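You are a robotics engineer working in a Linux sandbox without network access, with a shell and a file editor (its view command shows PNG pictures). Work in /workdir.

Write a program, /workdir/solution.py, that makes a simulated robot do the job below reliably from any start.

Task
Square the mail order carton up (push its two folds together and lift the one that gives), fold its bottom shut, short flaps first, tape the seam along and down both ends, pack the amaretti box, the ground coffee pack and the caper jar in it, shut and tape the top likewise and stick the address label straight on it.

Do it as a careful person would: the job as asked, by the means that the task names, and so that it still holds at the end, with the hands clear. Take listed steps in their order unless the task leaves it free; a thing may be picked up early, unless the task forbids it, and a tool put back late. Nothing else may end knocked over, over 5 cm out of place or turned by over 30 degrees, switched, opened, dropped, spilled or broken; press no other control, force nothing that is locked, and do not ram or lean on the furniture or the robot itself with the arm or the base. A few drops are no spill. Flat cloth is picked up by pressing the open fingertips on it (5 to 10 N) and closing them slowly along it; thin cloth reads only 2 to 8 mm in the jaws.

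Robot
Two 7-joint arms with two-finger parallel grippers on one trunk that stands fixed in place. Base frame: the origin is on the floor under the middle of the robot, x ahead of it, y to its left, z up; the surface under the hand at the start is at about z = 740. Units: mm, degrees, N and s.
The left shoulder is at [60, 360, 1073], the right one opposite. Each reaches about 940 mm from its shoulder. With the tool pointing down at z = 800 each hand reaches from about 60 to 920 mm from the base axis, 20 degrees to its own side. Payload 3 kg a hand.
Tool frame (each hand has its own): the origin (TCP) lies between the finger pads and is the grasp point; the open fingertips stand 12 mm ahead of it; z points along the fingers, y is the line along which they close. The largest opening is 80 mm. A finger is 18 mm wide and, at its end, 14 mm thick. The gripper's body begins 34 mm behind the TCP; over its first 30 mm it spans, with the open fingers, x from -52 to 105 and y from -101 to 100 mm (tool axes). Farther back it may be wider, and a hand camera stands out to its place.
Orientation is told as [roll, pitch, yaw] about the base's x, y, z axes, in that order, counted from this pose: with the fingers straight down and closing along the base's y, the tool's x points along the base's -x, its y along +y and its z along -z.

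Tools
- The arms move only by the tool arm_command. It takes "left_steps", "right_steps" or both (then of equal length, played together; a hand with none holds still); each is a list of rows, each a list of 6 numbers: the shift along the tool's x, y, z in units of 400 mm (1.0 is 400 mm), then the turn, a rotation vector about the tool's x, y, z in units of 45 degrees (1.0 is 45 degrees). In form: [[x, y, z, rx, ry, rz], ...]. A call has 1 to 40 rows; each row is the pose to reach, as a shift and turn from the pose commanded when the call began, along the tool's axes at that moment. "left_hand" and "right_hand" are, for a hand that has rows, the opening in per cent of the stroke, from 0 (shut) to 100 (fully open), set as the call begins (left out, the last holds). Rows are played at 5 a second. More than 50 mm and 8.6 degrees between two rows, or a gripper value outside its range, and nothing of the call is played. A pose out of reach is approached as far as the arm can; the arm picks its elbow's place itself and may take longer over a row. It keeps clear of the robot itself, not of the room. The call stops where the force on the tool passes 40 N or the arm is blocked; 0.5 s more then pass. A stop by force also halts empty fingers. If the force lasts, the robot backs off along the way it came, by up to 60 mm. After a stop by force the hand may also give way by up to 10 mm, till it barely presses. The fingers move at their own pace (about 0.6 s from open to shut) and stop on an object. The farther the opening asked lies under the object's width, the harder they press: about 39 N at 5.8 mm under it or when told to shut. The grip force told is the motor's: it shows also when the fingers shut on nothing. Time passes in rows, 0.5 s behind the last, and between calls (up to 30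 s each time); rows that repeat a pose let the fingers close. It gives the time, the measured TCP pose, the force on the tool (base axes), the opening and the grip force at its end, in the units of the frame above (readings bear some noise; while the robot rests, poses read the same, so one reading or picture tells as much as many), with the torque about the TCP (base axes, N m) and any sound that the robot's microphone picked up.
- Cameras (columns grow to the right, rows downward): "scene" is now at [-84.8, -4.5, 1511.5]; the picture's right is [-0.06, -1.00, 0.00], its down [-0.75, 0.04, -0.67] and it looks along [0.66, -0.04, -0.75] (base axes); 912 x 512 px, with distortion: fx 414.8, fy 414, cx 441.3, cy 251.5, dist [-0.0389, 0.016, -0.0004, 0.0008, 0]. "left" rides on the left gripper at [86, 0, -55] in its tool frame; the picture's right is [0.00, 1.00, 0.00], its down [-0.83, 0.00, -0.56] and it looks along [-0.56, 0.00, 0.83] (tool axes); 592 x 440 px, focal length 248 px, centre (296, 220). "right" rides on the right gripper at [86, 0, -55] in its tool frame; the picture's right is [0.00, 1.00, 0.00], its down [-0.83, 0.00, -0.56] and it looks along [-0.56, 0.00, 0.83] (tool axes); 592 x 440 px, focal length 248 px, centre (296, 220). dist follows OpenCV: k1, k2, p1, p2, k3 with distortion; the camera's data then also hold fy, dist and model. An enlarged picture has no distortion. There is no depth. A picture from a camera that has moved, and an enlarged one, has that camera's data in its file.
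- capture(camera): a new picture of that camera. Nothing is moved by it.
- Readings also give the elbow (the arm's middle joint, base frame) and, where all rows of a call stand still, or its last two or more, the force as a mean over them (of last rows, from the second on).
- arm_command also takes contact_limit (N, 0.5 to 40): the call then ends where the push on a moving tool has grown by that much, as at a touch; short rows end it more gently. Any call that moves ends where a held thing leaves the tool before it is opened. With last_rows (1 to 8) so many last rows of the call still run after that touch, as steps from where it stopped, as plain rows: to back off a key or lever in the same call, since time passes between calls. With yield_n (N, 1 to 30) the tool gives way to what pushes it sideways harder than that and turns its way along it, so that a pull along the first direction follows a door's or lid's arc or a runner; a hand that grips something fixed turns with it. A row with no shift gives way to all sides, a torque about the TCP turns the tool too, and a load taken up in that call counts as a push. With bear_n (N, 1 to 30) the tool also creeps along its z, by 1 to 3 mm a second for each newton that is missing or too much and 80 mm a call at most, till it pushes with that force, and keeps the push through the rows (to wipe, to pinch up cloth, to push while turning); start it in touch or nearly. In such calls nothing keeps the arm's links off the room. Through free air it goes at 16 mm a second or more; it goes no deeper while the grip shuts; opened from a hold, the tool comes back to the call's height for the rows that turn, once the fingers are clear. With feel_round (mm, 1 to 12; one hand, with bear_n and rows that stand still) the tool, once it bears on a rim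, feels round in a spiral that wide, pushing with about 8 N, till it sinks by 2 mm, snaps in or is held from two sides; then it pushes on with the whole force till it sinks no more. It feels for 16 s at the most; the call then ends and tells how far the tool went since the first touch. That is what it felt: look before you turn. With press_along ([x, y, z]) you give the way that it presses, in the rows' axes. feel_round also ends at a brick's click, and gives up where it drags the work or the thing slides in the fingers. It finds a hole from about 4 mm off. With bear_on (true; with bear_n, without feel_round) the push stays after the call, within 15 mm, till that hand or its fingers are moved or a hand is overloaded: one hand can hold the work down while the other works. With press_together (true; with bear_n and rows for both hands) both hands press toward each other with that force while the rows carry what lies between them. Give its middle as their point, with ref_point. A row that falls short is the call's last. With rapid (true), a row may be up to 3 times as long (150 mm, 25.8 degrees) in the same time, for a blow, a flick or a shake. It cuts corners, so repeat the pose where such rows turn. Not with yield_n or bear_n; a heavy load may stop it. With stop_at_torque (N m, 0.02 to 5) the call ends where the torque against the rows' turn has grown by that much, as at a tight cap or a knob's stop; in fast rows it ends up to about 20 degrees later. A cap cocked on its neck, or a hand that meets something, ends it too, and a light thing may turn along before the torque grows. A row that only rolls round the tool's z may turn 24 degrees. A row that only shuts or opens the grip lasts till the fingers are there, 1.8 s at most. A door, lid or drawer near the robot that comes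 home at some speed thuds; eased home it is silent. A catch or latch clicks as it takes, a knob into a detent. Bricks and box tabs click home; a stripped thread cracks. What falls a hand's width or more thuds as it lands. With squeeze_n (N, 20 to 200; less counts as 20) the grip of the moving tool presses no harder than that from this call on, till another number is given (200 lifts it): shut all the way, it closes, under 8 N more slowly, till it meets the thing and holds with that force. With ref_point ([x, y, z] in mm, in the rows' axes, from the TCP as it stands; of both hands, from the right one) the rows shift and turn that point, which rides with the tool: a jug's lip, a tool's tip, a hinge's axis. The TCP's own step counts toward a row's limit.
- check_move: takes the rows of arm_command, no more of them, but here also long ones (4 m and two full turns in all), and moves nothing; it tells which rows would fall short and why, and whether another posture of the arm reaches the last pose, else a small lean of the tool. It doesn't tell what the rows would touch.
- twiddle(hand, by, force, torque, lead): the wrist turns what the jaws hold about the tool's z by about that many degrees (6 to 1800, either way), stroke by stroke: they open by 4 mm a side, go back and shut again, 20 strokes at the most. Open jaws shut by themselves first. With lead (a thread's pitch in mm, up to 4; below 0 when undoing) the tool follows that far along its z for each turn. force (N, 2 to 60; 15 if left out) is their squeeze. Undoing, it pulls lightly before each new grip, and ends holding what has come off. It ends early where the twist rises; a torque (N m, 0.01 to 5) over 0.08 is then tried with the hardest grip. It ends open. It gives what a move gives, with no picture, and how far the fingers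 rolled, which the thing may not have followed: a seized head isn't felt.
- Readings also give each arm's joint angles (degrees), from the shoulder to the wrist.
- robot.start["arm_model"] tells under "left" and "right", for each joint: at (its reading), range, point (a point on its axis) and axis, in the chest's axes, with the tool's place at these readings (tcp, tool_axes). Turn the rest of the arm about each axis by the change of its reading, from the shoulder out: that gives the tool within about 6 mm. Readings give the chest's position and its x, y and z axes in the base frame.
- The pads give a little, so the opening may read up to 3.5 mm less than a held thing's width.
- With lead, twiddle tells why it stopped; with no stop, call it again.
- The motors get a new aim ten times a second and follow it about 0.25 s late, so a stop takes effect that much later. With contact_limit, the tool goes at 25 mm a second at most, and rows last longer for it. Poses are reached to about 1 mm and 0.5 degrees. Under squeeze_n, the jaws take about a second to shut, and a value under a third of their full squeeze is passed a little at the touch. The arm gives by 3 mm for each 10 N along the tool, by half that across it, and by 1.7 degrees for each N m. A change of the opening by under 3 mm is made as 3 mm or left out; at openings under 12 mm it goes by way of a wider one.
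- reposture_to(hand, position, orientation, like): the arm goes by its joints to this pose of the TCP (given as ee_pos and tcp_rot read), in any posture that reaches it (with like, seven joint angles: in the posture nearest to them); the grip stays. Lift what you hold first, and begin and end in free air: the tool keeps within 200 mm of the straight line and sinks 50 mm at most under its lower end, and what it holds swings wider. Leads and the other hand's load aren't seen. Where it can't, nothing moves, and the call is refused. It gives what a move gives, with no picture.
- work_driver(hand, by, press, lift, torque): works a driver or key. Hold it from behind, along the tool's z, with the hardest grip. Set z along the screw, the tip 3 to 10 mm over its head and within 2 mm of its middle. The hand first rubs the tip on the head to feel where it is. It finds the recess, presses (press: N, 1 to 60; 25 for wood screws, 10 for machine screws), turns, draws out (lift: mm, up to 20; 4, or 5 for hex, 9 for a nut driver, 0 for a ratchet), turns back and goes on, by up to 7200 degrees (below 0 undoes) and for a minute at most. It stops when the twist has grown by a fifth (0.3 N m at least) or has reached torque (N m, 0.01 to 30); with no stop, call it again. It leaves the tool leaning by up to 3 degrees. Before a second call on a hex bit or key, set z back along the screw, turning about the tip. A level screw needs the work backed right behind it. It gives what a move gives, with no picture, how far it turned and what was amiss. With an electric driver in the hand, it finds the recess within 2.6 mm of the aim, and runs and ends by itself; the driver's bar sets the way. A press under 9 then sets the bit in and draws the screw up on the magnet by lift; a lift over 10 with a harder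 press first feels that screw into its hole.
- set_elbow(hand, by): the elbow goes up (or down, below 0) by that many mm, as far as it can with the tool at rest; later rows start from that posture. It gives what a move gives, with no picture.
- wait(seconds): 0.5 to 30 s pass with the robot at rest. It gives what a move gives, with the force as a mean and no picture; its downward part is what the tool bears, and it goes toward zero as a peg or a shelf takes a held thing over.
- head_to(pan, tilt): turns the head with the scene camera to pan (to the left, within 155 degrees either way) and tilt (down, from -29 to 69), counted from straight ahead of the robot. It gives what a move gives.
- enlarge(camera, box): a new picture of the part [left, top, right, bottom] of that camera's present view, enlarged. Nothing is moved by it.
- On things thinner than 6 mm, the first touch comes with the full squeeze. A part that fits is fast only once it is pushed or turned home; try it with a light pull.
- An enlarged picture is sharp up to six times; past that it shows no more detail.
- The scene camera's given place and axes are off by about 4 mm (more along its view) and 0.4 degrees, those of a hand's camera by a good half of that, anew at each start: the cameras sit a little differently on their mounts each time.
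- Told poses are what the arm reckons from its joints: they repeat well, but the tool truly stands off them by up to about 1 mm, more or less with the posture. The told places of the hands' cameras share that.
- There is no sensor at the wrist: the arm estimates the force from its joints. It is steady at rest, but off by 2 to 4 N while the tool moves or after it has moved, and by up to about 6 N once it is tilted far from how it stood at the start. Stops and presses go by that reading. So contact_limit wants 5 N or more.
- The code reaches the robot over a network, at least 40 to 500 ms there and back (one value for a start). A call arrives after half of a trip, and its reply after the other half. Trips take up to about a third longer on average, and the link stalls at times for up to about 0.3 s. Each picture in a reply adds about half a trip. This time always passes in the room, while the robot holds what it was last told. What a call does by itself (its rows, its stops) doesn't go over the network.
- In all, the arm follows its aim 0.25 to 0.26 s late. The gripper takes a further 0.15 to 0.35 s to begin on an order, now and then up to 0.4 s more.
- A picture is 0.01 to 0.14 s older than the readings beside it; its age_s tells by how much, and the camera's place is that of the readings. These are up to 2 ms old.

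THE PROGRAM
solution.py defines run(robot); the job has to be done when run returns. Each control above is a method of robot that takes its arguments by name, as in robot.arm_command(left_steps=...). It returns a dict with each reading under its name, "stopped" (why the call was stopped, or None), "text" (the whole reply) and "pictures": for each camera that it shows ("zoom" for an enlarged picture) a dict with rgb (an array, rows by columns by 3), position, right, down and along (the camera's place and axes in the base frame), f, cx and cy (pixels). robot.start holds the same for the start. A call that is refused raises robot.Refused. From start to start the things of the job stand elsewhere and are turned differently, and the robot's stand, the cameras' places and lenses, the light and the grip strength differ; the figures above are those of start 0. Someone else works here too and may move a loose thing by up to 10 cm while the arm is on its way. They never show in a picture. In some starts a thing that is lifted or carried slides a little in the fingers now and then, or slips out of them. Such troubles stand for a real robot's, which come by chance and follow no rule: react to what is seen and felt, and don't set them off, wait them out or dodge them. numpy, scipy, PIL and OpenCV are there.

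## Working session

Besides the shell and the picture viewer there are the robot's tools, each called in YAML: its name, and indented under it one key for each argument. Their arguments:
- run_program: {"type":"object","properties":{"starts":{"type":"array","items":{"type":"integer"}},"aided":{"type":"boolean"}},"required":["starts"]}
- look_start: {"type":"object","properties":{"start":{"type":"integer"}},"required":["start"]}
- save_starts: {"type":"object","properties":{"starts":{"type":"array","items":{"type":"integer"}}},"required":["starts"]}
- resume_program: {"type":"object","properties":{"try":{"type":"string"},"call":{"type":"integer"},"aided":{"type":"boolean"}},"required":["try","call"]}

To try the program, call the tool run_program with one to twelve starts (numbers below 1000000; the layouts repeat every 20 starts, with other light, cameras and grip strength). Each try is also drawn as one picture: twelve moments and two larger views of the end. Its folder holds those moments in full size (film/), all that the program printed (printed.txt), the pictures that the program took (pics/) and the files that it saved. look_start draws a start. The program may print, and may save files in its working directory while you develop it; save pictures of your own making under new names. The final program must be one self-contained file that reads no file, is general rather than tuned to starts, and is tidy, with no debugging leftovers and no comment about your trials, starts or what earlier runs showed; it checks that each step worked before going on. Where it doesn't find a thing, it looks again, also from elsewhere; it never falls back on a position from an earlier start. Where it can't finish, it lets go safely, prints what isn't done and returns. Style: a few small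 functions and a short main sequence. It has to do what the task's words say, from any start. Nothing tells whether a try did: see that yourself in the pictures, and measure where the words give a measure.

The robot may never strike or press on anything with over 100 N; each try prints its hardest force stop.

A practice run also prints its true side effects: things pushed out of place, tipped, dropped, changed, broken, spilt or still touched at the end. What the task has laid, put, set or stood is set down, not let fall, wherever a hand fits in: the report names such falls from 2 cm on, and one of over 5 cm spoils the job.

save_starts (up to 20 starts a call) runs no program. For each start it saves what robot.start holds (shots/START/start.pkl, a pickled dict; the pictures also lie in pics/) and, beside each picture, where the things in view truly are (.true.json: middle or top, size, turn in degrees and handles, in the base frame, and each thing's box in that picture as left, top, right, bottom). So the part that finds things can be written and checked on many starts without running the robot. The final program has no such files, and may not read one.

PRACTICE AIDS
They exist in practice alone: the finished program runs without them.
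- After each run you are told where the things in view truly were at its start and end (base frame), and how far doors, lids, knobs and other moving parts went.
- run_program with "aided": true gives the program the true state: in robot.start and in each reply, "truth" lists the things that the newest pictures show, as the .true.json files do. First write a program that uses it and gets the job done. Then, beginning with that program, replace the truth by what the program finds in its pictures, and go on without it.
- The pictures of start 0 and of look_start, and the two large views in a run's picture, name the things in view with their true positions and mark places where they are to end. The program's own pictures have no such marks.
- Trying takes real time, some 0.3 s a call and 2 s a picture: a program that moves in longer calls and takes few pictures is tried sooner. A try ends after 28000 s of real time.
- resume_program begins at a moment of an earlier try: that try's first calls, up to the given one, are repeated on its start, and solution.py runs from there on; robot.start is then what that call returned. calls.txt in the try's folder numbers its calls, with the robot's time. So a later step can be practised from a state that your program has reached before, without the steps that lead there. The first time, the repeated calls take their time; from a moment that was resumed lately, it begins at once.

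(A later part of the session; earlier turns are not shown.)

View /workdir/v/far158.png

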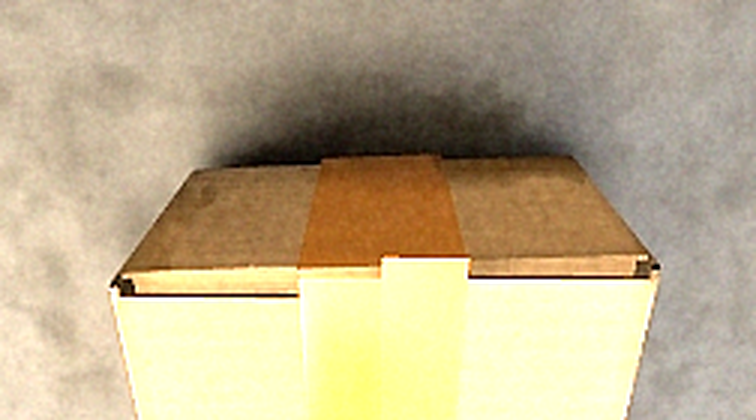

